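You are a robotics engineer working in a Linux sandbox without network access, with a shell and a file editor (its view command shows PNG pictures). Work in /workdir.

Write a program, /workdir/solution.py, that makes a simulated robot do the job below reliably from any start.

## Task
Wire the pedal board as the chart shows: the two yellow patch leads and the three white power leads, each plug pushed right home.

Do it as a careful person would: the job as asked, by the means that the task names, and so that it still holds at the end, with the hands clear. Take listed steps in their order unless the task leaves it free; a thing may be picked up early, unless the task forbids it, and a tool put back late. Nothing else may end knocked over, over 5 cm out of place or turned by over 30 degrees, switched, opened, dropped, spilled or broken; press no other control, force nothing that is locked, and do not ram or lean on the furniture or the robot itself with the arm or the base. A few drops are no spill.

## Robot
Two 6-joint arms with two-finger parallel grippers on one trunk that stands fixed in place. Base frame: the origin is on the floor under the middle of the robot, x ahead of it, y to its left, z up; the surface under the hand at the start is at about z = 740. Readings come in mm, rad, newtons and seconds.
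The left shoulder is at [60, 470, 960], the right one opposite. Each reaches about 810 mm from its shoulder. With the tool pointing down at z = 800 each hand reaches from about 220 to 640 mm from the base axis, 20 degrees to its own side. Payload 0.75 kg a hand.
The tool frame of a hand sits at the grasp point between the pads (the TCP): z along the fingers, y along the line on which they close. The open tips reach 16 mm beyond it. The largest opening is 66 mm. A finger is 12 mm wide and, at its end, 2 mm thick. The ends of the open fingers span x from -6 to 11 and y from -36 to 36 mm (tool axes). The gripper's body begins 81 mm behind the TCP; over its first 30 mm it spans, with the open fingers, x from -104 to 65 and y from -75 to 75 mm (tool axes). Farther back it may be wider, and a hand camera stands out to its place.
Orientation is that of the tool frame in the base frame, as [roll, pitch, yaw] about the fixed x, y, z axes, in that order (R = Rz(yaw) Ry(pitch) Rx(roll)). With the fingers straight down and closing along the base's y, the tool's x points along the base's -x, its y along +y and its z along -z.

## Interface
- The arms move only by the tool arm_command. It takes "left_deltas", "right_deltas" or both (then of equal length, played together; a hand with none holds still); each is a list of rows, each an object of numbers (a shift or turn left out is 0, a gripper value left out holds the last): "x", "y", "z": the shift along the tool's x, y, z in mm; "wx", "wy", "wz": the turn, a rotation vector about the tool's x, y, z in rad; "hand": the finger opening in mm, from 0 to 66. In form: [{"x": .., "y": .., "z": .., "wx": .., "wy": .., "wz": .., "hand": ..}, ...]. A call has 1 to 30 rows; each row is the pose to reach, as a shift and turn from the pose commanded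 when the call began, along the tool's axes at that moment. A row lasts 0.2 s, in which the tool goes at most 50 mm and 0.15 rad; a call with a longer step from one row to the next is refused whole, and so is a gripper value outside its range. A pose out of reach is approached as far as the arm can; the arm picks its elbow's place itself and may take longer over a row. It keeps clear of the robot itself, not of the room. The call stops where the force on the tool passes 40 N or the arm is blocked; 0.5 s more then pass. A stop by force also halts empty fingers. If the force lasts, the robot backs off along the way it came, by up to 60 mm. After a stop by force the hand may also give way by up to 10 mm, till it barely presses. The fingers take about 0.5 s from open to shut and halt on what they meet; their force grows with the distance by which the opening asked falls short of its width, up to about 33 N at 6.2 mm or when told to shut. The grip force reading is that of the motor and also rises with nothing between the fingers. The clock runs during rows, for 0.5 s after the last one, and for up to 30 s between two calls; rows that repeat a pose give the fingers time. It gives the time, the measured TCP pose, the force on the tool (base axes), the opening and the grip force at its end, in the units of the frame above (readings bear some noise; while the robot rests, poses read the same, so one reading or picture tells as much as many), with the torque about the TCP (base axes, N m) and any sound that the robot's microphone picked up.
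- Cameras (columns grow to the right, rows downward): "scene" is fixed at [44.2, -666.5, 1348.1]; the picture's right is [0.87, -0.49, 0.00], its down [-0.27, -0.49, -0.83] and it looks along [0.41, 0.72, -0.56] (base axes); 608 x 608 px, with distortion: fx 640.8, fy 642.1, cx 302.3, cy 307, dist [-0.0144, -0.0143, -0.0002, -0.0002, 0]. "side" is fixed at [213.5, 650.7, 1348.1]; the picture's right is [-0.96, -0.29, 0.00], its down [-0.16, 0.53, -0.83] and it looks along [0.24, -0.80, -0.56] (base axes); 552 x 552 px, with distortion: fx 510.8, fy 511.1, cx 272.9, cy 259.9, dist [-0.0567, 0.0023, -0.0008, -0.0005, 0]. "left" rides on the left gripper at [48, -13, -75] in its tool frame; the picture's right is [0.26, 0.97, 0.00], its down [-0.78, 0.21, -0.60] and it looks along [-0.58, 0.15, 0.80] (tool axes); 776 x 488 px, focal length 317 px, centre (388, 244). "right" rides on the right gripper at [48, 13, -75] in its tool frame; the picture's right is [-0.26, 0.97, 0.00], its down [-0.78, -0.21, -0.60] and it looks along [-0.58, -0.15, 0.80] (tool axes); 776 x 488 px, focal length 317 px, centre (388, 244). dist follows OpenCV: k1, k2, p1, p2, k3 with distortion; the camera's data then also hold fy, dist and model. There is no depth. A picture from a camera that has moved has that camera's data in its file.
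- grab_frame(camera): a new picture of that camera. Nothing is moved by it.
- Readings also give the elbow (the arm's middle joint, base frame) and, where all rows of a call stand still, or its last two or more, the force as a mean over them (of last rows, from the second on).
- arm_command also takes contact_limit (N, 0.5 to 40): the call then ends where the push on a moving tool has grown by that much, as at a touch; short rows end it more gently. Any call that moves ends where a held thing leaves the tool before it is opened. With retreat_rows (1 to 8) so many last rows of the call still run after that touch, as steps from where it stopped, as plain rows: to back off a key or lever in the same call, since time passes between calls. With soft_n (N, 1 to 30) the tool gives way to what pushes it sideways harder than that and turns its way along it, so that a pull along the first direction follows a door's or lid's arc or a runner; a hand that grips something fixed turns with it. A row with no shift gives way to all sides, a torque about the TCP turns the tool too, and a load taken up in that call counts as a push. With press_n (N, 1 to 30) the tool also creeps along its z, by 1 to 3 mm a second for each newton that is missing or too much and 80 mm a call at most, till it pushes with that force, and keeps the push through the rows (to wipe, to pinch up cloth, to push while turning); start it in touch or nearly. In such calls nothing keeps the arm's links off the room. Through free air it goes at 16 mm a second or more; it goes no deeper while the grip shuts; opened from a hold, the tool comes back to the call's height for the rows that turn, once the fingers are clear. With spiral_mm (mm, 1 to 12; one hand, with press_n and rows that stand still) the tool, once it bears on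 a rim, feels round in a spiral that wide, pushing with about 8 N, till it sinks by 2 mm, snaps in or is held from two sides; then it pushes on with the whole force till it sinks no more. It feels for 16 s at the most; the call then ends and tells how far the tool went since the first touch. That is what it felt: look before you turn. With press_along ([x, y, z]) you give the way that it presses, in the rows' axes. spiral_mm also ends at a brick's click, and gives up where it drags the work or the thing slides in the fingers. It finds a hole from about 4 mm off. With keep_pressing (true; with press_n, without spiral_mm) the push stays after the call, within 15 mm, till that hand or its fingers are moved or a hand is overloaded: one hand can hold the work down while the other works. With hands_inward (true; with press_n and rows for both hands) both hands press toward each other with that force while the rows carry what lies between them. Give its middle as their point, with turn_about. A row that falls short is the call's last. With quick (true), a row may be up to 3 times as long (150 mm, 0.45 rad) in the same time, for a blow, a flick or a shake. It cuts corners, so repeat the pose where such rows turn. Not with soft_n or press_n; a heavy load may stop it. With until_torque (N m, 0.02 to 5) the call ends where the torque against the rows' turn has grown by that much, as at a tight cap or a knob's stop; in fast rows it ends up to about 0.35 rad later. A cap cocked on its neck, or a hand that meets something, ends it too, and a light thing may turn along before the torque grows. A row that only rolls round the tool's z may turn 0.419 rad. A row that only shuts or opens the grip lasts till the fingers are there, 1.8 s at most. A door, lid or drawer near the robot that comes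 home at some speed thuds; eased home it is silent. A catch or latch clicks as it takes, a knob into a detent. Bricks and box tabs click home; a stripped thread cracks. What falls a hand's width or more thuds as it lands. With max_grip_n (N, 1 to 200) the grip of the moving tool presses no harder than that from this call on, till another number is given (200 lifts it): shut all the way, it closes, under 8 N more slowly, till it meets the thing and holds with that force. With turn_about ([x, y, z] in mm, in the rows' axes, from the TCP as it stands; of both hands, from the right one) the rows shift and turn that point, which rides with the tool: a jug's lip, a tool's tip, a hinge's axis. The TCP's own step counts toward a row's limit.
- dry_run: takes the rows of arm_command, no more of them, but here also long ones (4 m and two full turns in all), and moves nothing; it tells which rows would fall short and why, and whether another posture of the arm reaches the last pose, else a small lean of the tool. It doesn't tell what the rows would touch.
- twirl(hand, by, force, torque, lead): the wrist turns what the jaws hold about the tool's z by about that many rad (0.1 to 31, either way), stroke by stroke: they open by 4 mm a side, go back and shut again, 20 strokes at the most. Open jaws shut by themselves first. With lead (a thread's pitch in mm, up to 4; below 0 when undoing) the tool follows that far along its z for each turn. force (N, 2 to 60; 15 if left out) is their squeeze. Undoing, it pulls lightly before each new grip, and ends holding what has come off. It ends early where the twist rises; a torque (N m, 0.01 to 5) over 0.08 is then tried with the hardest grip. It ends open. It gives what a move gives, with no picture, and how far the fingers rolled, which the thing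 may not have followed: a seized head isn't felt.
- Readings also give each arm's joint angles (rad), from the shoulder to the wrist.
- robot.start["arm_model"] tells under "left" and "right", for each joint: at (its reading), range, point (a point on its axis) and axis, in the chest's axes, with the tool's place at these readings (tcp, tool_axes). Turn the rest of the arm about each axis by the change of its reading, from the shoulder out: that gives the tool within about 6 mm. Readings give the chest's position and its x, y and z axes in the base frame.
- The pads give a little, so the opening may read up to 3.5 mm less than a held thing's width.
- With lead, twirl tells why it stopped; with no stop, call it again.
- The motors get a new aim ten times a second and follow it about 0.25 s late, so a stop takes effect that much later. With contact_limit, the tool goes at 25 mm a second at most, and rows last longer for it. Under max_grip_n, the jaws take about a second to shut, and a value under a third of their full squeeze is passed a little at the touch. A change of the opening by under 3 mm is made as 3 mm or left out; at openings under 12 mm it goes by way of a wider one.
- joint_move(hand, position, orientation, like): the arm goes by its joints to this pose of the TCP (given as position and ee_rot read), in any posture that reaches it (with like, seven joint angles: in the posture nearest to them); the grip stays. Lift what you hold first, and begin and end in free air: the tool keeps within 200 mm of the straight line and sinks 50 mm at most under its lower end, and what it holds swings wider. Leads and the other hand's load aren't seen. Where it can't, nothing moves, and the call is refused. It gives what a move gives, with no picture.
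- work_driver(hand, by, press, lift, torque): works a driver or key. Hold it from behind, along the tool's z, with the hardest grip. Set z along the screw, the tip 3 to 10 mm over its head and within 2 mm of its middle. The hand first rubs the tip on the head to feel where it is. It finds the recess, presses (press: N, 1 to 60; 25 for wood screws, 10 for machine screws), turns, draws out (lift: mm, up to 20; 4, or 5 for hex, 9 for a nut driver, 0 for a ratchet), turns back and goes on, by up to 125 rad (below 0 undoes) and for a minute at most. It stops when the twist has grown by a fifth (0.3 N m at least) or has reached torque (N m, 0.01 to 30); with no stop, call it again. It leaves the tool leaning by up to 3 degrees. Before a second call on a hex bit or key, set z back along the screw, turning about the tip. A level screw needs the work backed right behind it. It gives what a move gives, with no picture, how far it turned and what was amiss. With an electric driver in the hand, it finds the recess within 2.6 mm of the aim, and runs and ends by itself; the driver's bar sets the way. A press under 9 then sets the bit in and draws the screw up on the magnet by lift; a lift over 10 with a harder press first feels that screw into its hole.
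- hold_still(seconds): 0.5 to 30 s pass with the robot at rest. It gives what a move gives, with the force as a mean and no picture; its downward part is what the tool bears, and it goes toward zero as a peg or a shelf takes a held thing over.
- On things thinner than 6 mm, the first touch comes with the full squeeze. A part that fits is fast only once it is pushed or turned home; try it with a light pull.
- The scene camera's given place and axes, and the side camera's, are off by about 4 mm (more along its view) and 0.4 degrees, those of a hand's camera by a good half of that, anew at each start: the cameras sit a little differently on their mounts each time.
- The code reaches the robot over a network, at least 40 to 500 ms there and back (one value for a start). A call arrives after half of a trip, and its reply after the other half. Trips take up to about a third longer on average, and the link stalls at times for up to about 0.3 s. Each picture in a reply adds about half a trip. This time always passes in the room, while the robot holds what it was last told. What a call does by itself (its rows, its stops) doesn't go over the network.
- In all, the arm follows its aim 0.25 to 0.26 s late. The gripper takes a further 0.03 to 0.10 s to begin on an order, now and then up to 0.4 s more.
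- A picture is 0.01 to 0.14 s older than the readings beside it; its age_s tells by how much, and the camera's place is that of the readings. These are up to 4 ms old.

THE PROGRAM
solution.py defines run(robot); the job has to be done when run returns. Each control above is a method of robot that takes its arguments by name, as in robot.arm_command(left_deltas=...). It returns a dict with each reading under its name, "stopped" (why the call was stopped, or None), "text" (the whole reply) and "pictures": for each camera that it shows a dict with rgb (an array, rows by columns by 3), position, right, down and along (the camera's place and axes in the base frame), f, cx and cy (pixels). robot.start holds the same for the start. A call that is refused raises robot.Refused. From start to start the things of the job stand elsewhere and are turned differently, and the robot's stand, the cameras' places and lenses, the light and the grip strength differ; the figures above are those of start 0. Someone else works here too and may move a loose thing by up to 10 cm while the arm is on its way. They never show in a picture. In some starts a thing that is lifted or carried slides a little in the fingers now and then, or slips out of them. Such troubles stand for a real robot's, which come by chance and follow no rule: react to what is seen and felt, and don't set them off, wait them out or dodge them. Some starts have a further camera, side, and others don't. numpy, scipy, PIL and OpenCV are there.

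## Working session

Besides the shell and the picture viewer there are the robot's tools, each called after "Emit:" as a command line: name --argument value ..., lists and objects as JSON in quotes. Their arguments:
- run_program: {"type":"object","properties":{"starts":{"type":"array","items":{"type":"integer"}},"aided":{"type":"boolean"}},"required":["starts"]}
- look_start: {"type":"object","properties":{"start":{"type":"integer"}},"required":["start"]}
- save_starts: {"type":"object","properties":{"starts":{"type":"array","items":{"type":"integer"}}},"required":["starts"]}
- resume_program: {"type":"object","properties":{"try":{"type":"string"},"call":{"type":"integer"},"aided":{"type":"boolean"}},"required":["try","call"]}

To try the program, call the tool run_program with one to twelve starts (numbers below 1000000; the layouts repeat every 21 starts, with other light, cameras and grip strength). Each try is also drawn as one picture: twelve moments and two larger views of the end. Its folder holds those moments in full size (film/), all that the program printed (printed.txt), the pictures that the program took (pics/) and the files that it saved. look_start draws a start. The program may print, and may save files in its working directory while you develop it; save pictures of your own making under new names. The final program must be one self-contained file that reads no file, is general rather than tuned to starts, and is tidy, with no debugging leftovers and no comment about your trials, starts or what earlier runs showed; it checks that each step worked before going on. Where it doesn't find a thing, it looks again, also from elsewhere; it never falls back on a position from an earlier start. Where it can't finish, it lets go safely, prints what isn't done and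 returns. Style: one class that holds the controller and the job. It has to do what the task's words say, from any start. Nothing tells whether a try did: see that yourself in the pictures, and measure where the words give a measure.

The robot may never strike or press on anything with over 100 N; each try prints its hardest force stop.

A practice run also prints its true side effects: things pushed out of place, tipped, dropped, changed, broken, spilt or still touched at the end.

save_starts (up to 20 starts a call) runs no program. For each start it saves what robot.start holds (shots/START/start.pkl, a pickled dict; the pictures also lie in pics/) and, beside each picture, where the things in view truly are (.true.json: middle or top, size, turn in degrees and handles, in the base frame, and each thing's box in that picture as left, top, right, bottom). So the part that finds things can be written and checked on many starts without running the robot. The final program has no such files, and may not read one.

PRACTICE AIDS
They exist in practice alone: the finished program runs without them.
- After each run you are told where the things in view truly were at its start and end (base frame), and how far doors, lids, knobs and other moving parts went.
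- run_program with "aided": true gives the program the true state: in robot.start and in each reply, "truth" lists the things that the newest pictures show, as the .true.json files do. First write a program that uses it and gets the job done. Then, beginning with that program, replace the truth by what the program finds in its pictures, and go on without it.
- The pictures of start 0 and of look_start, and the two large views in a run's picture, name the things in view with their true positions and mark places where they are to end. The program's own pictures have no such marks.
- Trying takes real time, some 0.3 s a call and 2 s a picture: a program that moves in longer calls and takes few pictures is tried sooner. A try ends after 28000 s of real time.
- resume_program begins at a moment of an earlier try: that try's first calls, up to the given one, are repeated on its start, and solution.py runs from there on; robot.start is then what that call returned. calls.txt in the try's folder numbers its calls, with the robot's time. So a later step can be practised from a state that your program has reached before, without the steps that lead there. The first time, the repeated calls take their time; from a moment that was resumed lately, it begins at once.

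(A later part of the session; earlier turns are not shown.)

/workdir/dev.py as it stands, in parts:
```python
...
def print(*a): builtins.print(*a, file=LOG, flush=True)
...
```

View /workdir/tmp/m712.png

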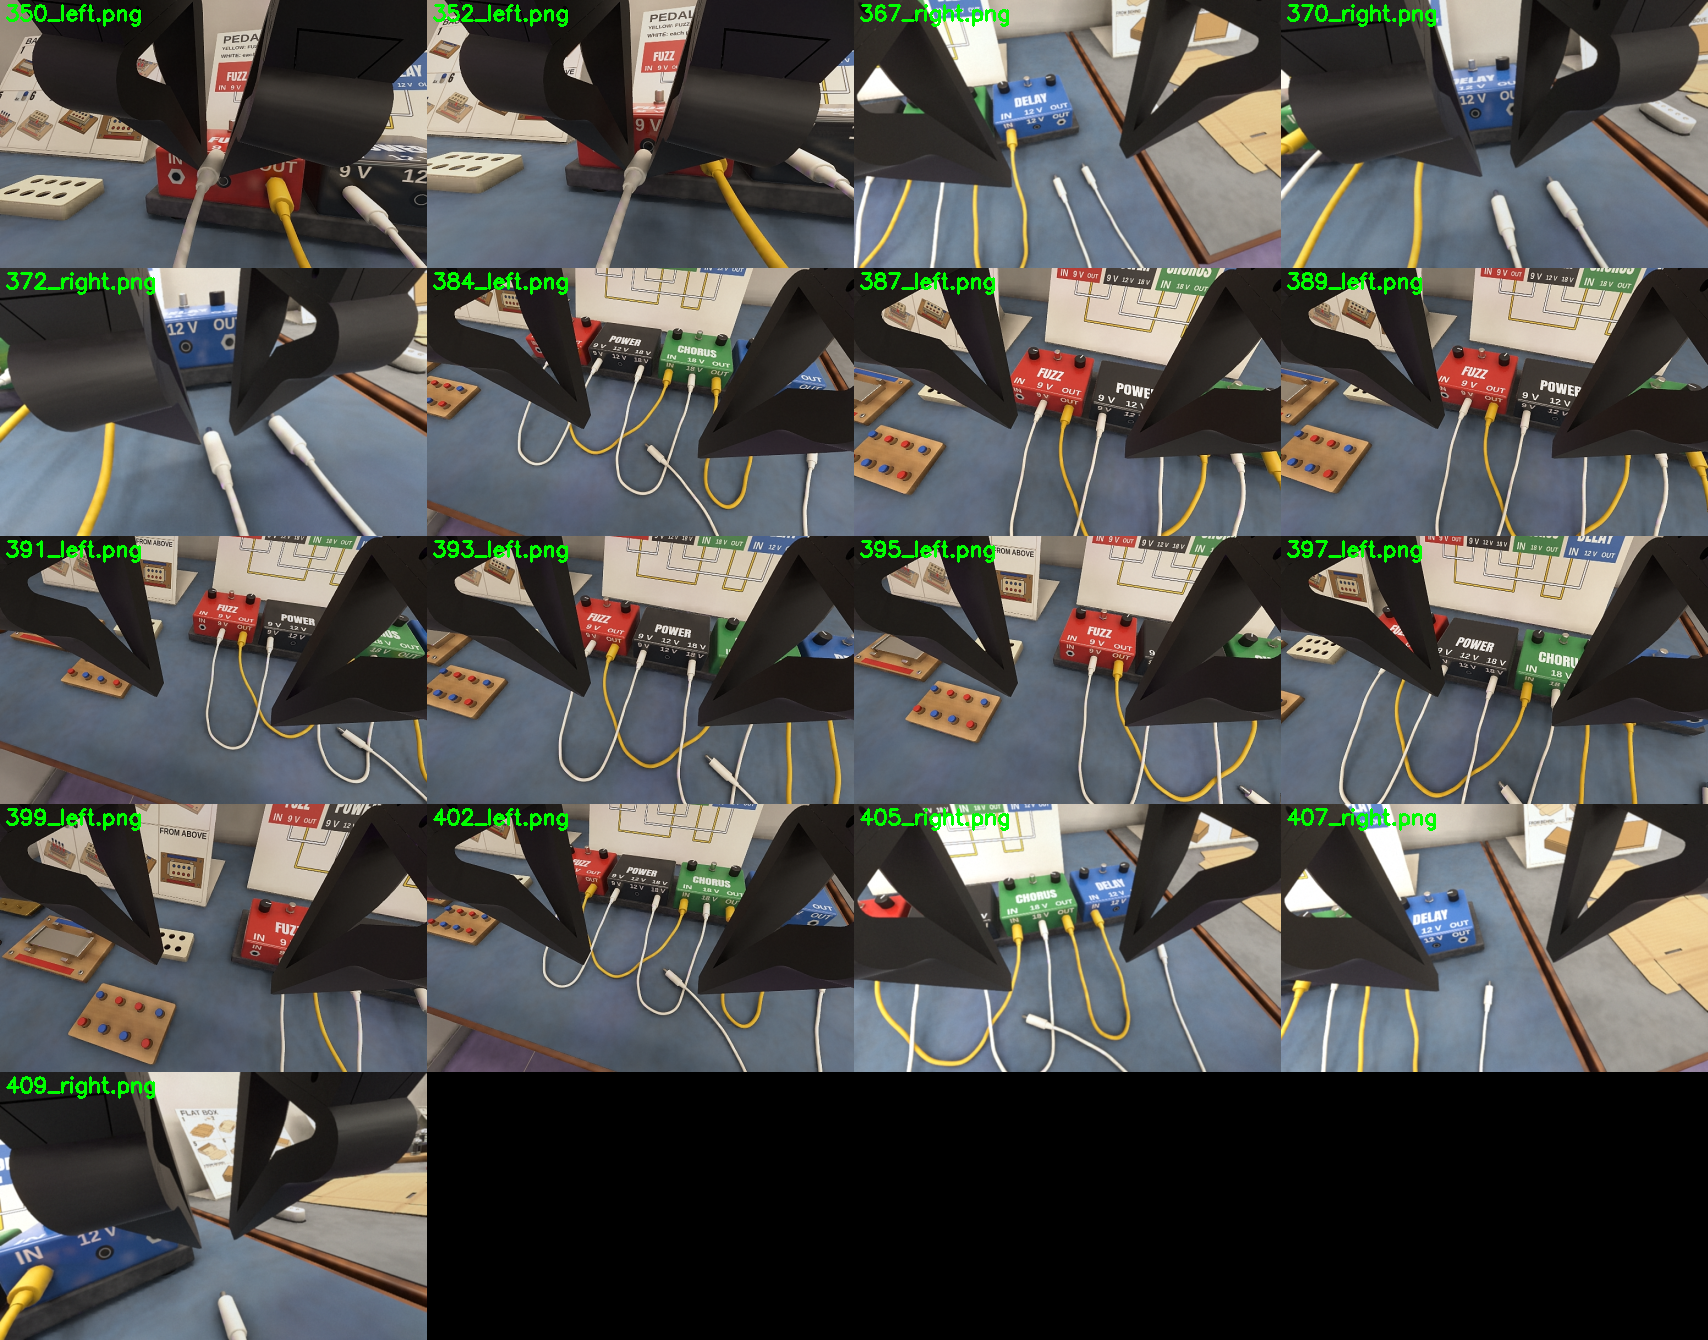

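Emit:
run_program --starts '[723,724,725,726,727,728,729,730,731,732,733,734]' --aided false

```text
start 723: the program ran to its end; ended at 840 s after 404 calls; force stops 0; side effects: none; picture: runs/043_start723/film.png
truly, at the start (base frame, mm): yellow patch lead middle [305.0, 224.0, 743.0]; yellow patch plug middle [418.0, 236.0, 747.0], turned 84.0 degrees; yellow patch plug middle [413.0, 188.0, 747.0], turned 84.0 degrees; yellow patch lead middle [273.0, -50.0, 744.0]; yellow patch plug middle [370.0, 9.0, 747.0], turned 112.0 degrees; yellow patch plug middle [385.0, -35.0, 747.0], turned 108.0 degrees; white power lead middle [331.0, 334.0, 742.0]; white power plug middle [435.0, 380.0, 745.0], turned 101.0 degrees; white power plug middle [444.0, 333.0, 745.0], turned 101.0 degrees; white power lead middle [328.0, 115.0, 742.0]; white power plug middle [440.0, 132.0, 745.0], turned 86.0 degrees; white power plug middle [436.0, 84.0, 745.0], turned 86.0 degrees; white power lead middle [285.0, -123.0, 742.0]; white power plug middle [394.0, -107.0, 745.0], turned 89.0 degrees; white power plug middle [396.0, -154.0, 745.0], turned 85.0 degrees; blue-tipped pole piece middle [366.0, 505.0, 754.0], turned -90.0 degrees
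truly, at the end (base frame, mm): yellow patch lead middle [399.0, 233.0, 768.0]; yellow patch plug middle [503.0, 319.0, 786.0], turned 88.0 degrees; yellow patch plug middle [496.0, 139.0, 786.0], turned 88.0 degrees; yellow patch lead middle [383.0, 47.0, 772.0]; yellow patch plug middle [493.0, 59.0, 786.0], turned 88.0 degrees; yellow patch plug middle [491.0, 9.0, 786.0], turned 88.0 degrees; white power lead middle [385.0, 323.0, 765.0]; white power plug middle [494.0, 359.0, 786.0], turned 88.0 degrees; white power plug middle [490.0, 270.0, 786.0], turned 88.0 degrees; white power lead middle [381.0, 129.0, 766.0]; white power plug middle [487.0, 190.0, 786.0], turned 88.0 degrees; white power plug middle [484.0, 99.0, 786.0], turned 88.0 degrees; white power lead middle [396.0, 101.0, 773.0]; white power plug middle [489.0, 229.0, 786.0], turned 90.0 degrees; white power plug middle [479.0, -30.0, 786.0], turned 87.0 degrees; pedal board middle [556.0, 162.0, 782.0], turned -92.0 degrees
truly, parts that move: brown flat box left front ear turns from 90 (shut) to 0 (open) degrees: -0 at the start, -0 to -0 on the way, -0 at the end

start 724: the program ran to its end; ended at 721 s after 388 calls; force stops 0; side effects: none; picture: runs/043_start724/film.png
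truly, at the start (base frame, mm): yellow patch lead middle [267.0, 162.0, 743.0]; yellow patch plug middle [351.0, 239.0, 747.0], turned 120.0 degrees; yellow patch plug middle [375.0, 198.0, 747.0], turned 120.0 degrees; yellow patch lead middle [305.0, -41.0, 743.0]; yellow patch plug middle [407.0, 7.0, 747.0], turned 105.0 degrees; yellow patch plug middle [419.0, -39.0, 747.0], turned 101.0 degrees; white power lead middle [320.0, 294.0, 742.0]; white power plug middle [428.0, 329.0, 745.0], turned 96.0 degrees; white power plug middle [432.0, 281.0, 745.0], turned 96.0 degrees; white power lead middle [283.0, 44.0, 742.0]; white power plug middle [367.0, 120.0, 745.0], turned 120.0 degrees; white power plug middle [391.0, 78.0, 745.0], turned 120.0 degrees; white power lead middle [307.0, -113.0, 742.0]; white power plug middle [416.0, -88.0, 745.0], turned 96.0 degrees; white power plug middle [419.0, -136.0, 745.0], turned 89.0 degrees; pedal board middle [560.0, 115.0, 782.0], turned -92.0 degrees
truly, at the end (base frame, mm): yellow patch lead middle [405.0, 185.0, 767.0]; yellow patch plug middle [508.0, 273.0, 786.0], turned 88.0 degrees; yellow patch plug middle [500.0, 93.0, 786.0], turned 87.0 degrees; yellow patch lead middle [387.0, -10.0, 768.0]; yellow patch plug middle [497.0, 13.0, 786.0], turned 87.0 degrees; yellow patch plug middle [495.0, -37.0, 786.0], turned 88.0 degrees; white power lead middle [390.0, 274.0, 765.0]; white power plug middle [499.0, 313.0, 786.0], turned 88.0 degrees; white power plug middle [496.0, 223.0, 786.0], turned 87.0 degrees; white power lead middle [384.0, 99.0, 762.0]; white power plug middle [492.0, 143.0, 786.0], turned 88.0 degrees; white power plug middle [488.0, 53.0, 786.0], turned 88.0 degrees; white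 power lead middle [402.0, 57.0, 771.0]; white power plug middle [494.0, 183.0, 786.0], turned 88.0 degrees; white power plug middle [483.0, -76.0, 786.0], turned 87.0 degrees; white rewound pickup middle [490.0, -263.0, 749.0], turned -6.0 degrees
truly, parts that move: brown flat box left front ear turns from 90 (shut) to 0 (open) degrees: -0 at the start, -0 to -0 on the way, -0 at the end

start 725: the program ran to its end; ended at 891 s after 460 calls; force stops 0; side effects: none; picture: runs/043_start725/film.png
truly, at the start (base frame, mm): yellow patch lead middle [322.0, 215.0, 745.0]; yellow patch plug middle [428.0, 247.0, 747.0], turned 97.0 degrees; yellow patch plug middle [435.0, 212.0, 747.0], turned 98.0 degrees; yellow patch lead middle [260.0, -16.0, 744.0]; yellow patch plug middle [351.0, 52.0, 747.0], turned 115.0 degrees; yellow patch plug middle [370.0, 7.0, 747.0], turned 111.0 degrees; white power lead middle [348.0, 317.0, 742.0]; white power plug middle [458.0, 346.0, 745.0], turned 93.0 degrees; white power plug middle [460.0, 298.0, 745.0], turned 92.0 degrees; white power lead middle [290.0, 208.0, 743.0]; white power plug middle [396.0, 170.0, 746.0], turned 59.0 degrees; white power plug middle [370.0, 126.0, 745.0], turned 59.0 degrees; white power lead middle [293.0, -56.0, 742.0]; white power plug middle [406.0, -46.0, 745.0], turned 84.0 degrees; white power plug middle [400.0, -94.0, 745.0], turned 82.0 degrees; white rewound pickup middle [490.0, -263.0, 749.0], turned -6.0 degrees
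truly, at the end (base frame, mm): yellow patch lead middle [426.0, 177.0, 767.0]; yellow patch plug middle [530.0, 261.0, 786.0], turned 87.0 degrees; yellow patch plug middle [521.0, 81.0, 786.0], turned 87.0 degrees; yellow patch lead middle [407.0, -15.0, 765.0]; yellow patch plug middle [516.0, 1.0, 786.0], turned 87.0 degrees; yellow patch plug middle [513.0, -49.0, 786.0], turned 87.0 degrees; white power lead middle [413.0, 263.0, 766.0]; white power plug middle [522.0, 301.0, 786.0], turned 87.0 degrees; white power plug middle [517.0, 211.0, 786.0], turned 87.0 degrees; white power lead middle [423.0, 112.0, 766.0]; white power plug middle [513.0, 131.0, 786.0], turned -93.0 degrees; white power plug middle [508.0, 42.0, 786.0], turned -93.0 degrees; white power lead middle [421.0, 47.0, 772.0]; white power plug middle [515.0, 171.0, 786.0], turned 87.0 degrees; white power plug middle [501.0, -88.0, 786.0], turned 86.0 degrees; white rewound pickup middle [490.0, -263.0, 749.0], turned -6.0 degrees
truly, parts that move: brown flat box left front ear turns from 90 (shut) to 0 (open) degrees: -0 at the start, -0 to -0 on the way, -0 at the end

start 726: the program ran to its end; ended at 761 s after 359 calls; force stops 0; side effects: none; picture: runs/043_start726/film.png
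truly, at the start (base frame, mm): yellow patch lead middle [288.0, 64.0, 743.0]; yellow patch plug middle [390.0, 113.0, 747.0], turned 103.0 degrees; yellow patch plug middle [401.0, 67.0, 747.0], turned 103.0 degrees; yellow patch lead middle [309.0, -95.0, 746.0]; yellow patch plug middle [417.0, -128.0, 747.0], turned 60.0 degrees; yellow patch plug middle [394.0, -171.0, 747.0], turned 60.0 degrees; white power lead middle [354.0, 197.0, 742.0]; white power plug middle [440.0, 271.0, 745.0], turned 118.0 degrees; white power plug middle [463.0, 228.0, 745.0], turned 118.0 degrees; white power lead middle [305.0, -79.0, 742.0]; white power plug middle [402.0, -21.0, 745.0], turned 111.0 degrees; white power plug middle [415.0, -62.0, 745.0], turned 104.0 degrees; white power lead middle [359.0, -248.0, 742.0]; white power plug middle [470.0, -228.0, 745.0], turned 88.0 degrees; white power plug middle [469.0, -276.0, 745.0], turned 88.0 degrees; pedal board middle [581.0, -6.0, 782.0], turned -88.0 degrees
truly, at the end (base frame, mm): yellow patch lead middle [422.0, 55.0, 768.0]; yellow patch plug middle [520.0, 148.0, 786.0], turned 92.0 degrees; yellow patch plug middle [524.0, -32.0, 786.0], turned 91.0 degrees; yellow patch lead middle [418.0, -139.0, 767.0]; yellow patch plug middle [526.0, -112.0, 786.0], turned 91.0 degrees; yellow patch plug middle [527.0, -162.0, 786.0], turned 91.0 degrees; white power lead middle [403.0, 137.0, 764.0]; white power plug middle [508.0, 188.0, 786.0], turned 91.0 degrees; white power plug middle [511.0, 98.0, 786.0], turned 91.0 degrees; white power lead middle [407.0, -34.0, 763.0]; white power plug middle [513.0, 18.0, 786.0], turned 91.0 degrees; white power plug middle [515.0, -72.0, 786.0], turned 91.0 degrees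; white power lead middle [428.0, -74.0, 771.0]; white power plug middle [511.0, 57.0, 786.0], turned 94.0 degrees; white power plug middle [518.0, -202.0, 786.0], turned 91.0 degrees; red-tipped pole piece middle [330.0, 355.0, 754.0], turned -90.0 degrees
truly, parts that move: brown flat box left front ear turns from 90 (shut) to 0 (open) degrees: -0 at the start, -0 to -0 on the way, -0 at the end

start 727: the program ran to its end; ended at 930 s after 420 calls; force stops 0; side effects: none; picture: runs/043_start727/film.png
truly, at the start (base frame, mm): yellow patch lead middle [300.0, 238.0, 743.0]; yellow patch plug middle [413.0, 241.0, 747.0], turned 79.0 degrees; yellow patch plug middle [404.0, 194.0, 747.0], turned 79.0 degrees; yellow patch lead middle [353.0, 33.0, 743.0]; yellow patch plug middle [466.0, 19.0, 747.0], turned 70.0 degrees; yellow patch plug middle [449.0, -26.0, 747.0], turned 70.0 degrees; white power lead middle [341.0, 335.0, 742.0]; white power plug middle [442.0, 386.0, 745.0], turned 104.0 degrees; white power plug middle [454.0, 339.0, 745.0], turned 104.0 degrees; white power lead middle [350.0, 137.0, 742.0]; white power plug middle [462.0, 128.0, 745.0], turned 73.0 degrees; white power plug middle [448.0, 82.0, 745.0], turned 73.0 degrees; white power lead middle [338.0, -60.0, 742.0]; white power plug middle [450.0, -75.0, 745.0], turned 70.0 degrees; white power plug middle [434.0, -120.0, 745.0], turned 70.0 degrees; pedal board middle [596.0, 109.0, 782.0], turned -85.0 degrees
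truly, at the end (base frame, mm): yellow patch lead middle [432.0, 158.0, 769.0]; yellow patch plug middle [523.0, 258.0, 786.0], turned 96.0 degrees; yellow patch plug middle [540.0, 79.0, 786.0], turned 95.0 degrees; yellow patch lead middle [442.0, -37.0, 765.0]; yellow patch plug middle [547.0, -1.0, 786.0], turned 95.0 degrees; yellow patch plug middle [552.0, -51.0, 786.0], turned 95.0 degrees; white power lead middle [407.0, 239.0, 764.0]; white power plug middle [509.0, 297.0, 786.0], turned 96.0 degrees; white power plug middle [518.0, 207.0, 786.0], turned 95.0 degrees; white power lead middle [423.0, 70.0, 763.0]; white power plug middle [525.0, 127.0, 786.0], turned 96.0 degrees; white power plug middle [533.0, 38.0, 786.0], turned 95.0 degrees; white power lead middle [446.0, 29.0, 774.0]; white power plug middle [521.0, 167.0, 787.0], turned 96.0 degrees; white power plug middle [545.0, -92.0, 786.0], turned 95.0 degrees; brown flat box left front ear middle [410.0, -362.0, 741.0], turned to -0.0 degrees (shut 90.0, open 0.0)
truly, parts that move: brown flat box inner wall turns from 90 (shut) to 0 (open) degrees: -0 at the start, -0 to -0 on the way, -0 at the end; brown flat box left front ear turns from 90 (shut) to 0 (open) degrees: -0 at the start, -0 to -0 on the way, -0 at the end

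start 728: the program ran to its end; ended at 847 s after 434 calls; force stops 0; side effects: none; picture: runs/043_start728/film.png
truly, at the start (base frame, mm): yellow patch lead middle [315.0, 273.0, 743.0]; yellow patch plug middle [421.0, 234.0, 747.0], turned 57.0 degrees; yellow patch plug middle [395.0, 193.0, 747.0], turned 57.0 degrees; yellow patch lead middle [332.0, 37.0, 743.0]; yellow patch plug middle [445.0, 34.0, 747.0], turned 76.0 degrees; yellow patch plug middle [434.0, -13.0, 747.0], turned 76.0 degrees; white power lead middle [304.0, 360.0, 742.0]; white power plug middle [417.0, 353.0, 745.0], turned 74.0 degrees; white power plug middle [404.0, 307.0, 745.0], turned 74.0 degrees; white power lead middle [368.0, 127.0, 742.0]; white power plug middle [480.0, 146.0, 745.0], turned 87.0 degrees; white power plug middle [477.0, 98.0, 745.0], turned 87.0 degrees; white power lead middle [368.0, -173.0, 742.0]; white power plug middle [457.0, -103.0, 745.0], turned 116.0 degrees; white power plug middle [478.0, -146.0, 745.0], turned 116.0 degrees; white rewound pickup middle [540.0, -263.0, 749.0], turned -6.0 degrees
truly, at the end (base frame, mm): yellow patch lead middle [456.0, 211.0, 769.0]; yellow patch plug middle [558.0, 300.0, 786.0], turned 89.0 degrees; yellow patch plug middle [554.0, 120.0, 786.0], turned 88.0 degrees; yellow patch lead middle [443.0, 18.0, 765.0]; yellow patch plug middle [552.0, 40.0, 786.0], turned 89.0 degrees; yellow patch plug middle [550.0, -10.0, 786.0], turned 89.0 degrees; white power lead middle [440.0, 294.0, 765.0]; white power plug middle [549.0, 340.0, 786.0], turned 89.0 degrees; white power plug middle [546.0, 250.0, 786.0], turned 89.0 degrees; white power lead middle [436.0, 126.0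, 764.0]; white power plug middle [545.0, 170.0, 786.0], turned 89.0 degrees; white power plug middle [542.0, 80.0, 786.0], turned 89.0 degrees; white power lead middle [455.0, 82.0, 773.0]; white power plug middle [546.0, 210.0, 786.0], turned 89.0 degrees; white power plug middle [539.0, -50.0, 786.0], turned 88.0 degrees; brown flat box left front ear middle [410.0, -362.0, 741.0], turned to -0.0 degrees (shut 90.0, open 0.0)
truly, parts that move: brown flat box inner wall turns from 90 (shut) to 0 (open) degrees: -0 at the start, -0 to -0 on the way, -0 at the end; brown flat box left front ear turns from 90 (shut) to 0 (open) degrees: -0 at the start, -0 to -0 on the way, -0 at the end

start 729: the program ran to its end; ended at 769 s after 404 calls; force stops 0; side effects: none; picture: runs/043_start729/film.png
truly, at the start (base frame, mm): yellow patch lead middle [343.0, 67.0, 743.0]; yellow patch plug middle [453.0, 93.0, 747.0], turned 91.0 degrees; yellow patch plug middle [454.0, 46.0, 747.0], turned 91.0 degrees; yellow patch lead middle [346.0, -153.0, 743.0]; yellow patch plug middle [455.0, -122.0, 747.0], turned 93.0 degrees; yellow patch plug middle [457.0, -170.0, 747.0], turned 93.0 degrees; white power lead middle [282.0, 205.0, 742.0]; white power plug middle [391.0, 175.0, 745.0], turned 62.0 degrees; white power plug middle [369.0, 133.0, 745.0], turned 62.0 degrees; white power lead middle [363.0, -31.0, 742.0]; white power plug middle [476.0, -28.0, 745.0], turned 79.0 degrees; white power plug middle [467.0, -76.0, 745.0], turned 79.0 degrees; white power lead middle [260.0, -244.0, 742.0]; white power plug middle [373.0, -240.0, 745.0], turned 80.0 degrees; white power plug middle [364.0, -288.0, 745.0], turned 80.0 degrees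; red-tipped pole piece middle [330.0, 355.0, 754.0], turned -90.0 degrees
truly, at the end (base frame, mm): yellow patch lead middle [423.0, 11.0, 767.0]; yellow patch plug middle [522.0, 102.0, 786.0], turned 91.0 degrees; yellow patch plug middle [524.0, -78.0, 786.0], turned 90.0 degrees; yellow patch lead middle [416.0, -186.0, 768.0]; yellow patch plug middle [524.0, -158.0, 786.0], turned 90.0 degrees; yellow patch plug middle [525.0, -208.0, 786.0], turned 90.0 degrees; white power lead middle [405.0, 92.0, 764.0]; white power plug middle [512.0, 142.0, 786.0], turned 91.0 degrees; white power plug middle [512.0, 52.0, 786.0], turned 91.0 degrees; white power lead middle [407.0, -78.0, 761.0]; white power plug middle [513.0, -28.0, 786.0], turned 91.0 degrees; white power plug middle [514.0, -118.0, 786.0], turned 90.0 degrees; white power lead middle [427.0, -119.0, 769.0]; white power plug middle [512.0, 11.0, 785.0], turned 92.0 degrees; white power plug middle [515.0, -248.0, 786.0], turned 90.0 degrees; red-tipped pole piece middle [330.0, 355.0, 754.0], turned -90.0 degrees
truly, parts that move: brown flat box left front ear turns from 90 (shut) to 0 (open) degrees: -0 at the start, -0 to -0 on the way, -0 at the end
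Setback: the plug sits badly in the fingers

start 730: the program ran to its end; ended at 766 s after 422 calls; force stops 1, the hardest at 40 N; side effects: none; picture: runs/043_start730/film.png
truly, at the start (base frame, mm): yellow patch lead middle [310.0, 237.0, 743.0]; yellow patch plug middle [423.0, 244.0, 747.0], turned 82.0 degrees; yellow patch plug middle [416.0, 197.0, 747.0], turned 82.0 degrees; yellow patch lead middle [326.0, 61.0, 743.0]; yellow patch plug middle [438.0, 62.0, 747.0], turned 80.0 degrees; yellow patch plug middle [430.0, 15.0, 747.0], turned 76.0 degrees; white power lead middle [365.0, 414.0, 742.0]; white power plug middle [478.0, 414.0, 745.0], turned 78.0 degrees; white power plug middle [468.0, 367.0, 745.0], turned 78.0 degrees; white power lead middle [367.0, 126.0, 742.0]; white power plug middle [478.0, 146.0, 745.0], turned 88.0 degrees; white power plug middle [476.0, 98.0, 745.0], turned 88.0 degrees; white power lead middle [308.0, -14.0, 742.0]; white power plug middle [418.0, -41.0, 745.0], turned 65.0 degrees; white power plug middle [397.0, -84.0, 745.0], turned 62.0 degrees; pedal board middle [589.0, 160.0, 782.0], turned -93.0 degrees
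truly, at the end (base frame, mm): yellow patch lead middle [435.0, 234.0, 765.0]; yellow patch plug middle [539.0, 318.0, 786.0], turned 87.0 degrees; yellow patch plug middle [529.0, 138.0, 786.0], turned 87.0 degrees; yellow patch lead middle [415.0, 40.0, 765.0]; yellow patch plug middle [524.0, 58.0, 786.0], turned 87.0 degrees; yellow patch plug middle [522.0, 8.0, 786.0], turned 87.0 degrees; white power lead middle [421.0, 317.0, 764.0]; white power plug middle [531.0, 358.0, 786.0], turned 87.0 degrees; white power plug middle [526.0, 268.0, 786.0], turned 87.0 degrees; white power lead middle [412.0, 147.0, 764.0]; white power plug middle [521.0, 188.0, 786.0], turned 87.0 degrees; white power plug middle [516.0, 99.0, 786.0], turned 87.0 degrees; white power lead middle [429.0, 105.0, 773.0]; white power plug middle [524.0, 228.0, 786.0], turned 87.0 degrees; white power plug middle [509.0, -31.0, 786.0], turned 85.0 degrees; brown flat box left front ear middle [410.0, -362.0, 741.0], turned to -0.0 degrees (shut 90.0, open 0.0)
truly, parts that move: brown flat box inner wall turns from 90 (shut) to 0 (open) degrees: -0 at the start, -0 to -0 on the way, -0 at the end; brown flat box left front ear turns from 90 (shut) to 0 (open) degrees: -0 at the start, -0 to -0 on the way, -0 at the end
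Setback: the fingers caught on something
Setback: something is in the way of the fingers

start 731: the program ran to its end; ended at 1183 s after 612 calls; force stops 0; side effects: none; picture: runs/043_start731/film.png
truly, at the start (base frame, mm): yellow patch lead middle [286.0, 134.0, 743.0]; yellow patch plug middle [398.0, 121.0, 747.0], turned 71.0 degrees; yellow patch plug middle [383.0, 76.0, 747.0], turned 71.0 degrees; yellow patch lead middle [283.0, -79.0, 746.0]; yellow patch plug middle [392.0, -124.0, 747.0], turned 57.0 degrees; yellow patch plug middle [354.0, -162.0, 747.0], turned 57.0 degrees; white power lead middle [338.0, 262.0, 742.0]; white power plug middle [451.0, 266.0, 745.0], turned 80.0 degrees; white power plug middle [442.0, 219.0, 745.0], turned 80.0 degrees; white power lead middle [352.0, -83.0, 743.0]; white power plug middle [454.0, -46.0, 745.0], turned 92.0 degrees; white power plug middle [469.0, -94.0, 745.0], turned 96.0 degrees; white power lead middle [365.0, -150.0, 743.0]; white power plug middle [476.0, -171.0, 745.0], turned 67.0 degrees; white power plug middle [457.0, -215.0, 745.0], turned 67.0 degrees; red-tipped pole piece middle [330.0, 355.0, 754.0], turned -90.0 degrees
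truly, at the end (base frame, mm): yellow patch lead middle [427.0, 56.0, 766.0]; yellow patch plug middle [531.0, 143.0, 786.0], turned 88.0 degrees; yellow patch plug middle [523.0, -36.0, 786.0], turned 87.0 degrees; yellow patch lead middle [410.0, -135.0, 771.0]; yellow patch plug middle [520.0, -116.0, 786.0], turned 87.0 degrees; yellow patch plug middle [517.0, -166.0, 786.0], turned 87.0 degrees; white power lead middle [413.0, 140.0, 764.0]; white power plug middle [522.0, 184.0, 786.0], turned 88.0 degrees; white power plug middle [518.0, 94.0, 786.0], turned 88.0 degrees; white power lead middle [419.0, -17.0, 763.0]; white power plug middle [515.0, 14.0, 786.0], turned 89.0 degrees; white power plug middle [511.0, -76.0, 785.0], turned 88.0 degrees; white power lead middle [426.0, -70.0, 769.0]; white power plug middle [517.0, 54.0, 786.0], turned 88.0 degrees; white power plug middle [506.0, -206.0, 786.0], turned 87.0 degrees; red-tipped pole piece middle [330.0, 355.0, 754.0], turned -90.0 degrees
truly, parts that move: brown flat box left front ear turns from 90 (shut) to 0 (open) degrees: -0 at the start, -0 to -0 on the way, -0 at the end
Setback: the plug is held back

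start 732: the program ran to its end; ended at 1021 s after 438 calls; force stops 0; side effects: none; picture: runs/043_start732/film.png
truly, at the start (base frame, mm): yellow patch lead middle [345.0, 250.0, 743.0]; yellow patch plug middle [461.0, 251.0, 747.0], turned 66.0 degrees; yellow patch plug middle [442.0, 208.0, 747.0], turned 66.0 degrees; yellow patch lead middle [282.0, 87.0, 744.0]; yellow patch plug middle [392.0, 113.0, 747.0], turned 91.0 degrees; yellow patch plug middle [393.0, 65.0, 747.0], turned 91.0 degrees; white power lead middle [270.0, 289.0, 742.0]; white power plug middle [383.0, 281.0, 745.0], turned 74.0 degrees; white power plug middle [369.0, 235.0, 745.0], turned 74.0 degrees; white power lead middle [354.0, 112.0, 742.0]; white power plug middle [465.0, 134.0, 745.0], turned 89.0 degrees; white power plug middle [465.0, 86.0, 745.0], turned 89.0 degrees; white power lead middle [366.0, -19.0, 742.0]; white power plug middle [478.0, -36.0, 745.0], turned 69.0 degrees; white power plug middle [460.0, -81.0, 745.0], turned 69.0 degrees; white rewound pickup middle [540.0, -263.0, 749.0], turned -6.0 degrees
truly, at the end (base frame, mm): yellow patch lead middle [447.0, 184.0, 770.0]; yellow patch plug middle [531.0, 299.0, 786.0], turned 98.0 degrees; yellow patch plug middle [555.0, 120.0, 786.0], turned 97.0 degrees; yellow patch lead middle [462.0, 4.0, 765.0]; yellow patch plug middle [565.0, 41.0, 786.0], turned 98.0 degrees; yellow patch plug middle [572.0, -9.0, 786.0], turned 98.0 degrees; white power lead middle [415.0, 275.0, 765.0]; white power plug middle [515.0, 337.0, 786.0], turned 98.0 degrees; white power plug middle [527.0, 248.0, 786.0], turned 98.0 degrees; white power lead middle [438.0, 106.0, 763.0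]; white power plug middle [538.0, 168.0, 786.0], turned 98.0 degrees; white power plug middle [550.0, 79.0, 786.0], turned 98.0 degrees; white power lead middle [465.0, 67.0, 771.0]; white power plug middle [533.0, 208.0, 786.0], turned 98.0 degrees; white power plug middle [567.0, -50.0, 786.0], turned 97.0 degrees; brown flat box left front ear middle [410.0, -362.0, 741.0], turned to -0.0 degrees (shut 90.0, open 0.0)
truly, parts that move: brown flat box inner wall turns from 90 (shut) to 0 (open) degrees: -0 at the start, -0 to -0 on the way, -0 at the end; brown flat box left front ear turns from 90 (shut) to 0 (open) degrees: -0 at the start, -0 to -0 on the way, -0 at the end
Setback: the arm did not get there

start 733: the program ran to its end; ended at 1184 s after 513 calls; force stops 0; side effects: none; picture: runs/043_start733/film.png
truly, at the start (base frame, mm): yellow patch lead middle [309.0, 155.0, 743.0]; yellow patch plug middle [422.0, 146.0, 747.0], turned 73.0 degrees; yellow patch plug middle [408.0, 100.0, 747.0], turned 73.0 degrees; yellow patch lead middle [353.0, -100.0, 743.0]; yellow patch plug middle [455.0, -50.0, 747.0], turned 104.0 degrees; yellow patch plug middle [466.0, -96.0, 747.0], turned 104.0 degrees; white power lead middle [323.0, 251.0, 742.0]; white power plug middle [435.0, 270.0, 745.0], turned 87.0 degrees; white power plug middle [432.0, 222.0, 745.0], turned 87.0 degrees; white power lead middle [371.0, 50.0, 742.0]; white power plug middle [483.0, 62.0, 745.0], turned 84.0 degrees; white power plug middle [478.0, 14.0, 745.0], turned 84.0 degrees; white power lead middle [330.0, -188.0, 742.0]; white power plug middle [436.0, -147.0, 745.0], turned 99.0 degrees; white power plug middle [443.0, -195.0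, 745.0], turned 99.0 degrees; pedal board middle [580.0, 63.0, 782.0], turned -90.0 degrees
truly, at the end (base frame, mm): yellow patch lead middle [422.0, 128.0, 766.0]; yellow patch plug middle [521.0, 217.0, 786.0], turned 91.0 degrees; yellow patch plug middle [522.0, 38.0, 786.0], turned 90.0 degrees; yellow patch lead middle [413.0, -65.0, 770.0]; yellow patch plug middle [522.0, -43.0, 786.0], turned 90.0 degrees; yellow patch plug middle [522.0, -93.0, 786.0], turned 90.0 degrees; white power lead middle [404.0, 209.0, 764.0]; white power plug middle [511.0, 257.0, 786.0], turned 90.0 degrees; white power plug middle [511.0, 167.0, 786.0], turned 90.0 degrees; white power lead middle [416.0, 36.0, 765.0]; white power plug middle [511.0, 87.0, 786.0], turned -89.0 degrees; white power plug middle [512.0, -2.0, 786.0], turned -90.0 degrees; white power lead middle [426.0, -4.0, 769.0]; white power plug middle [511.0, 127.0, 787.0], turned 91.0 degrees; white power plug middle [512.0, -132.0, 786.0], turned 90.0 degrees; red-tipped pole piece middle [380.0, 405.0, 754.0], turned -90.0 degrees
truly, parts that move: brown flat box left front ear turns from 90 (shut) to 0 (open) degrees: -0 at the start, -0 to -0 on the way, -0 at the end
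Setback: the plug is not where it was
Setback: the plug is not where it was

start 734: the program ran to its end; ended at 925 s after 447 calls; force stops 0; side effects: none; picture: runs/043_start734/film.png
truly, at the start (base frame, mm): yellow patch lead middle [312.0, 9.0, 743.0]; yellow patch plug middle [399.0, 80.0, 747.0], turned 118.0 degrees; yellow patch plug middle [422.0, 38.0, 747.0], turned 118.0 degrees; yellow patch lead middle [264.0, -155.0, 743.0]; yellow patch plug middle [370.0, -115.0, 747.0], turned 98.0 degrees; yellow patch plug middle [377.0, -163.0, 747.0], turned 98.0 degrees; white power lead middle [287.0, 205.0, 742.0]; white power plug middle [400.0, 199.0, 745.0], turned 75.0 degrees; white power plug middle [388.0, 153.0, 745.0], turned 75.0 degrees; white power lead middle [279.0, -69.0, 742.0]; white power plug middle [381.0, -20.0, 745.0], turned 104.0 degrees; white power plug middle [392.0, -67.0, 745.0], turned 104.0 degrees; white power lead middle [332.0, -221.0, 742.0]; white power plug middle [444.0, -203.0, 745.0], turned 87.0 degrees; white power plug middle [441.0, -251.0, 745.0], turned 87.0 degrees; red-tipped pole piece middle [330.0, 355.0, 754.0], turned -90.0 degrees
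truly, at the end (base frame, mm): yellow patch lead middle [403.0, 23.0, 769.0]; yellow patch plug middle [500.0, 117.0, 786.0], turned 92.0 degrees; yellow patch plug middle [506.0, -63.0, 786.0], turned 91.0 degrees; yellow patch lead middle [402.0, -170.0, 765.0]; yellow patch plug middle [509.0, -143.0, 786.0], turned 92.0 degrees; yellow patch plug middle [510.0, -193.0, 786.0], turned 92.0 degrees; white power lead middle [383.0, 104.0, 765.0]; white power plug middle [489.0, 156.0, 786.0], turned 92.0 degrees; white power plug middle [492.0, 66.0, 786.0], turned 92.0 degrees; white power lead middle [389.0, -66.0, 763.0]; white power plug middle [494.0, -14.0, 786.0], turned 92.0 degrees; white power plug middle [497.0, -103.0, 786.0], turned 92.0 degrees; white power lead middle [410.0, -105.0, 774.0]; white power plug middle [493.0, 26.0, 786.0], turned 92.0 degrees; white power plug middle [501.0, -233.0, 786.0], turned 92.0 degrees; red-tipped pole piece middle [330.0, 355.0, 754.0], turned -90.0 degrees
truly, parts that move: brown flat box left front ear turns from 90 (shut) to 0 (open) degrees: -0 at the start, -0 to -0 on the way, -0 at the end
```

```bash
cd /workdir; python3 - <<'E'
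import glob,os
for s in (729,730,731,732,733):
    L=[l.split() for l in open(f'runs/043_start{s}/calls.txt')]
    G=[int(l[0]) for l in L if 'grab' in l[3]]
    fs=sorted([int(os.path.basename(f).split('_')[0]) for f in glob.glob(f'runs/043_start{s}/pics/*.png')]); fs=[f for f in fs if f]
    hands={int(os.path.basename(f).split('_')[0]):os.path.basename(f).split('_')[1][0] for f in glob.glob(f'runs/043_start{s}/pics/*.png')}
    J=[int(l[0]) for l in L if 'joint' in l[3]]
    print(s,'joint',J,len(G),len(fs)); print('  ',' '.join(f'{f}{hands[f]}' for f in fs))
E
```

```text
729 joint [1, 2] 82 82
   3l 4r 8l 12l 16r 19r 22r 24r 27r 40r 43r 45r 48r 60r 63r 65r 68r 75r 77r 106r 109r 111r 113r 120r 123r 146r 150l 154r 156r 162r 165r 190l 193r 197l 199l 201l 208l 210l 232r 234r 236r 238r 246r 248r 263r 265r 267r 269r 276r 278r 293l 295l 297l 305l 307l 321l 324l 326l 328l 334l 336l 350r 352r 354r 362r 364r 376r 386r 391l 393r 396l 398l 403l 412r 414r 416r 423r 425r 441r 443r 445r 449l
730 joint [1, 2, 332] 90 90
   3l 4r 8l 12l 15l 19r 23l 26l 28l 41l 43l 46l 48l 51l 63l 66l 68l 71l 78l 80l 104l 107r 110r 113l 116l 123l 126l 149l 152l 154l 156l 167l 170l 172l 174l 181l 183l 205l 208l 210l 212l 218l 221l 240l 242l 244l 246l 248l 256l 258l 272l 274l 276l 278l 284l 287l 302l 305l 307l 313l 315l 331l 333l 335l 337l 343l 346l 359r 362l 364l 375r 377r 380l 382l 389l 391l 405r 409r 412l 414l 423r 425r 429l 431l 439l 441l 457r 460l 462l 464l
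731 joint [1, 2] 135 135
   3l 4r 9l 12l 16r 19r 22r 24r 27r 40r 42r 45r 47r 50r 64l 68r 71r 74r 76r 78r 92l 96r 98r 101r 103r 105r 118l 122r 125r 127r 129r 141l 145r 147r 151l 154r 156r 170l 173r 175r 178r 180r 182r 192l 195r 197r 200r 202r 204r 210r 212r 238l 241r 243r 246r 248r 254r 256r 258r 284l 288r 290l 292l 294l 302l 304l 325l 327l 330r 333l 336l 338l 344l 346l 368l 370l 373r 375r 381r 384r 396r 409r 424l 427r 429r 431r 434r 436r 446l 449r 451r 453r 456r 458r 467l 470r 473l 477r 479r 485r 487r 505r 507r 510r 512r 514r 520r 522r 539r 541l 544l 546l 553l 555l 569l 571l 573l 575l 582l 584l 598r 600r 602r 609r 611r 627r 629r 631r 633r 639r 641r 657r 659r 662l 664l
732 joint [1, 2] 94 94
   3l 4r 8l 12l 15l 19r 23l 26l 28l 42l 45l 49r 53l 56l 68l 71l 74l 78r 80r 88r 90r 117l 119l 122l 124l 127l 136l 139r 143l 145l 147l 160l 163r 167l 169l 171l 178l 180l 203l 206r 210l 212l 214l 220l 223l 243l 245l 247l 250l 252l 258l 260l 284l 287l 289l 291l 297l 299l 314l 316l 318l 321l 327l 329l 345r 348l 350l 352l 359l 361l 376l 379l 381l 383l 389l 391l 406r 409l 411l 417l 419l 434r 436r 438r 440r 452r 454r 456r 458r 464r 466r 481r 484l 486l
733 joint [1, 2] 120 120
   3l 4r 8l 12l 16r 19r 21r 24r 28l 31l 33l 46l 49l 52l 54l 57l 69l 72l 74l 77l 89l 92r 94r 96r 103r 105r 125r 127r 130r 132r 140r 142r 166l 169l 171l 177l 179l 202l 205l 207l 209l 218l 220l 238l 240l 242l 245l 247l 253l 255l 269l 271l 274l 276l 282l 284l 300l 302l 304l 311l 313l 326l 340l 342l 344l 347l 354l 356l 371r 373r 375r 388l 391r 393r 395r 401r 403r 418l 420l 423r 425r 436r 438r 440r 442r 451r 453r 455r 457r 459r 461r 463r 465r 467r 470r 472r 474r 476r 478r 481l 483l 485l 489r 491r 493r 501r 503r 505r 507r 520l 523r 526l 528l 531l 537l 539l 555r 557r 561l 563l
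```

```bash
cd /workdir; cat > pm2.py <<'E'
import cv2,glob,sys,numpy as np,os
ims=[]
for s,ns in eval(sys.argv[1]):
    for n in ns:
        f=glob.glob(f'runs/*_start{s}/pics/{n:03d}_*.png')[-1]
        I=cv2.imread(f)[::-1,::-1]; I=np.ascontiguousarray(cv2.resize(I,None,fx=.5,fy=.5,interpolation=cv2.INTER_AREA)); cv2.putText(I,f'{s} '+os.path.basename(f)[:-4],(5,20),0,.6,(0,255,0),2); ims.append(I)
while len(ims)%4: ims.append(0*ims[0])
cv2.imwrite('tmp/m.png',np.vstack([np.hstack(ims[i:i+4]) for i in range(0,len(ims),4)]))
E
python3 pm2.py "[(730,(359,362,364,375,377,380,382,389)),(732,(434,438,440,452,454,456,458,464))]"; cp tmp/m.png tmp/m1.png; python3 pm2.py "[(729,(350,354,362,364,376,386,393,396)),(731,(373,375,381,384,396,409,424,427))]"; cp tmp/m.png tmp/m2.png; sed -n 322,336p runs/043_start730/calls.txt | tr '\n' ';'; echo; sed -n 386,402p runs/043_start732/calls.txt | tr '\n' ';'
```

```text
322 590.1 s arm_command;323 590.2 s grab_frame;324 592.4 s arm_command;325 592.5 s grab_frame;326 594.0 s arm_command;327 595.0 s arm_command;328 596.0 s arm_command;329 596.9 s arm_command;330 598.1 s arm_command;331 600.1 s arm_command;332 600.9 s joint_move;333 604.9 s arm_command;334 608.7 s arm_command;335 608.8 s grab_frame;336 612.3 s arm_command;
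386 904.6 s grab_frame;387 907.8 s arm_command;388 908.4 s grab_frame;389 914.5 s arm_command;390 915.0 s grab_frame;391 917.3 s arm_command;392 917.9 s grab_frame;393 919.8 s arm_command;394 921.4 s arm_command;395 922.8 s arm_command;396 924.6 s arm_command;397 926.3 s arm_command;398 930.1 s arm_command;399 931.8 s arm_command;400 933.3 s arm_command;401 935.6 s arm_command;402 940.6 s arm_command;
```

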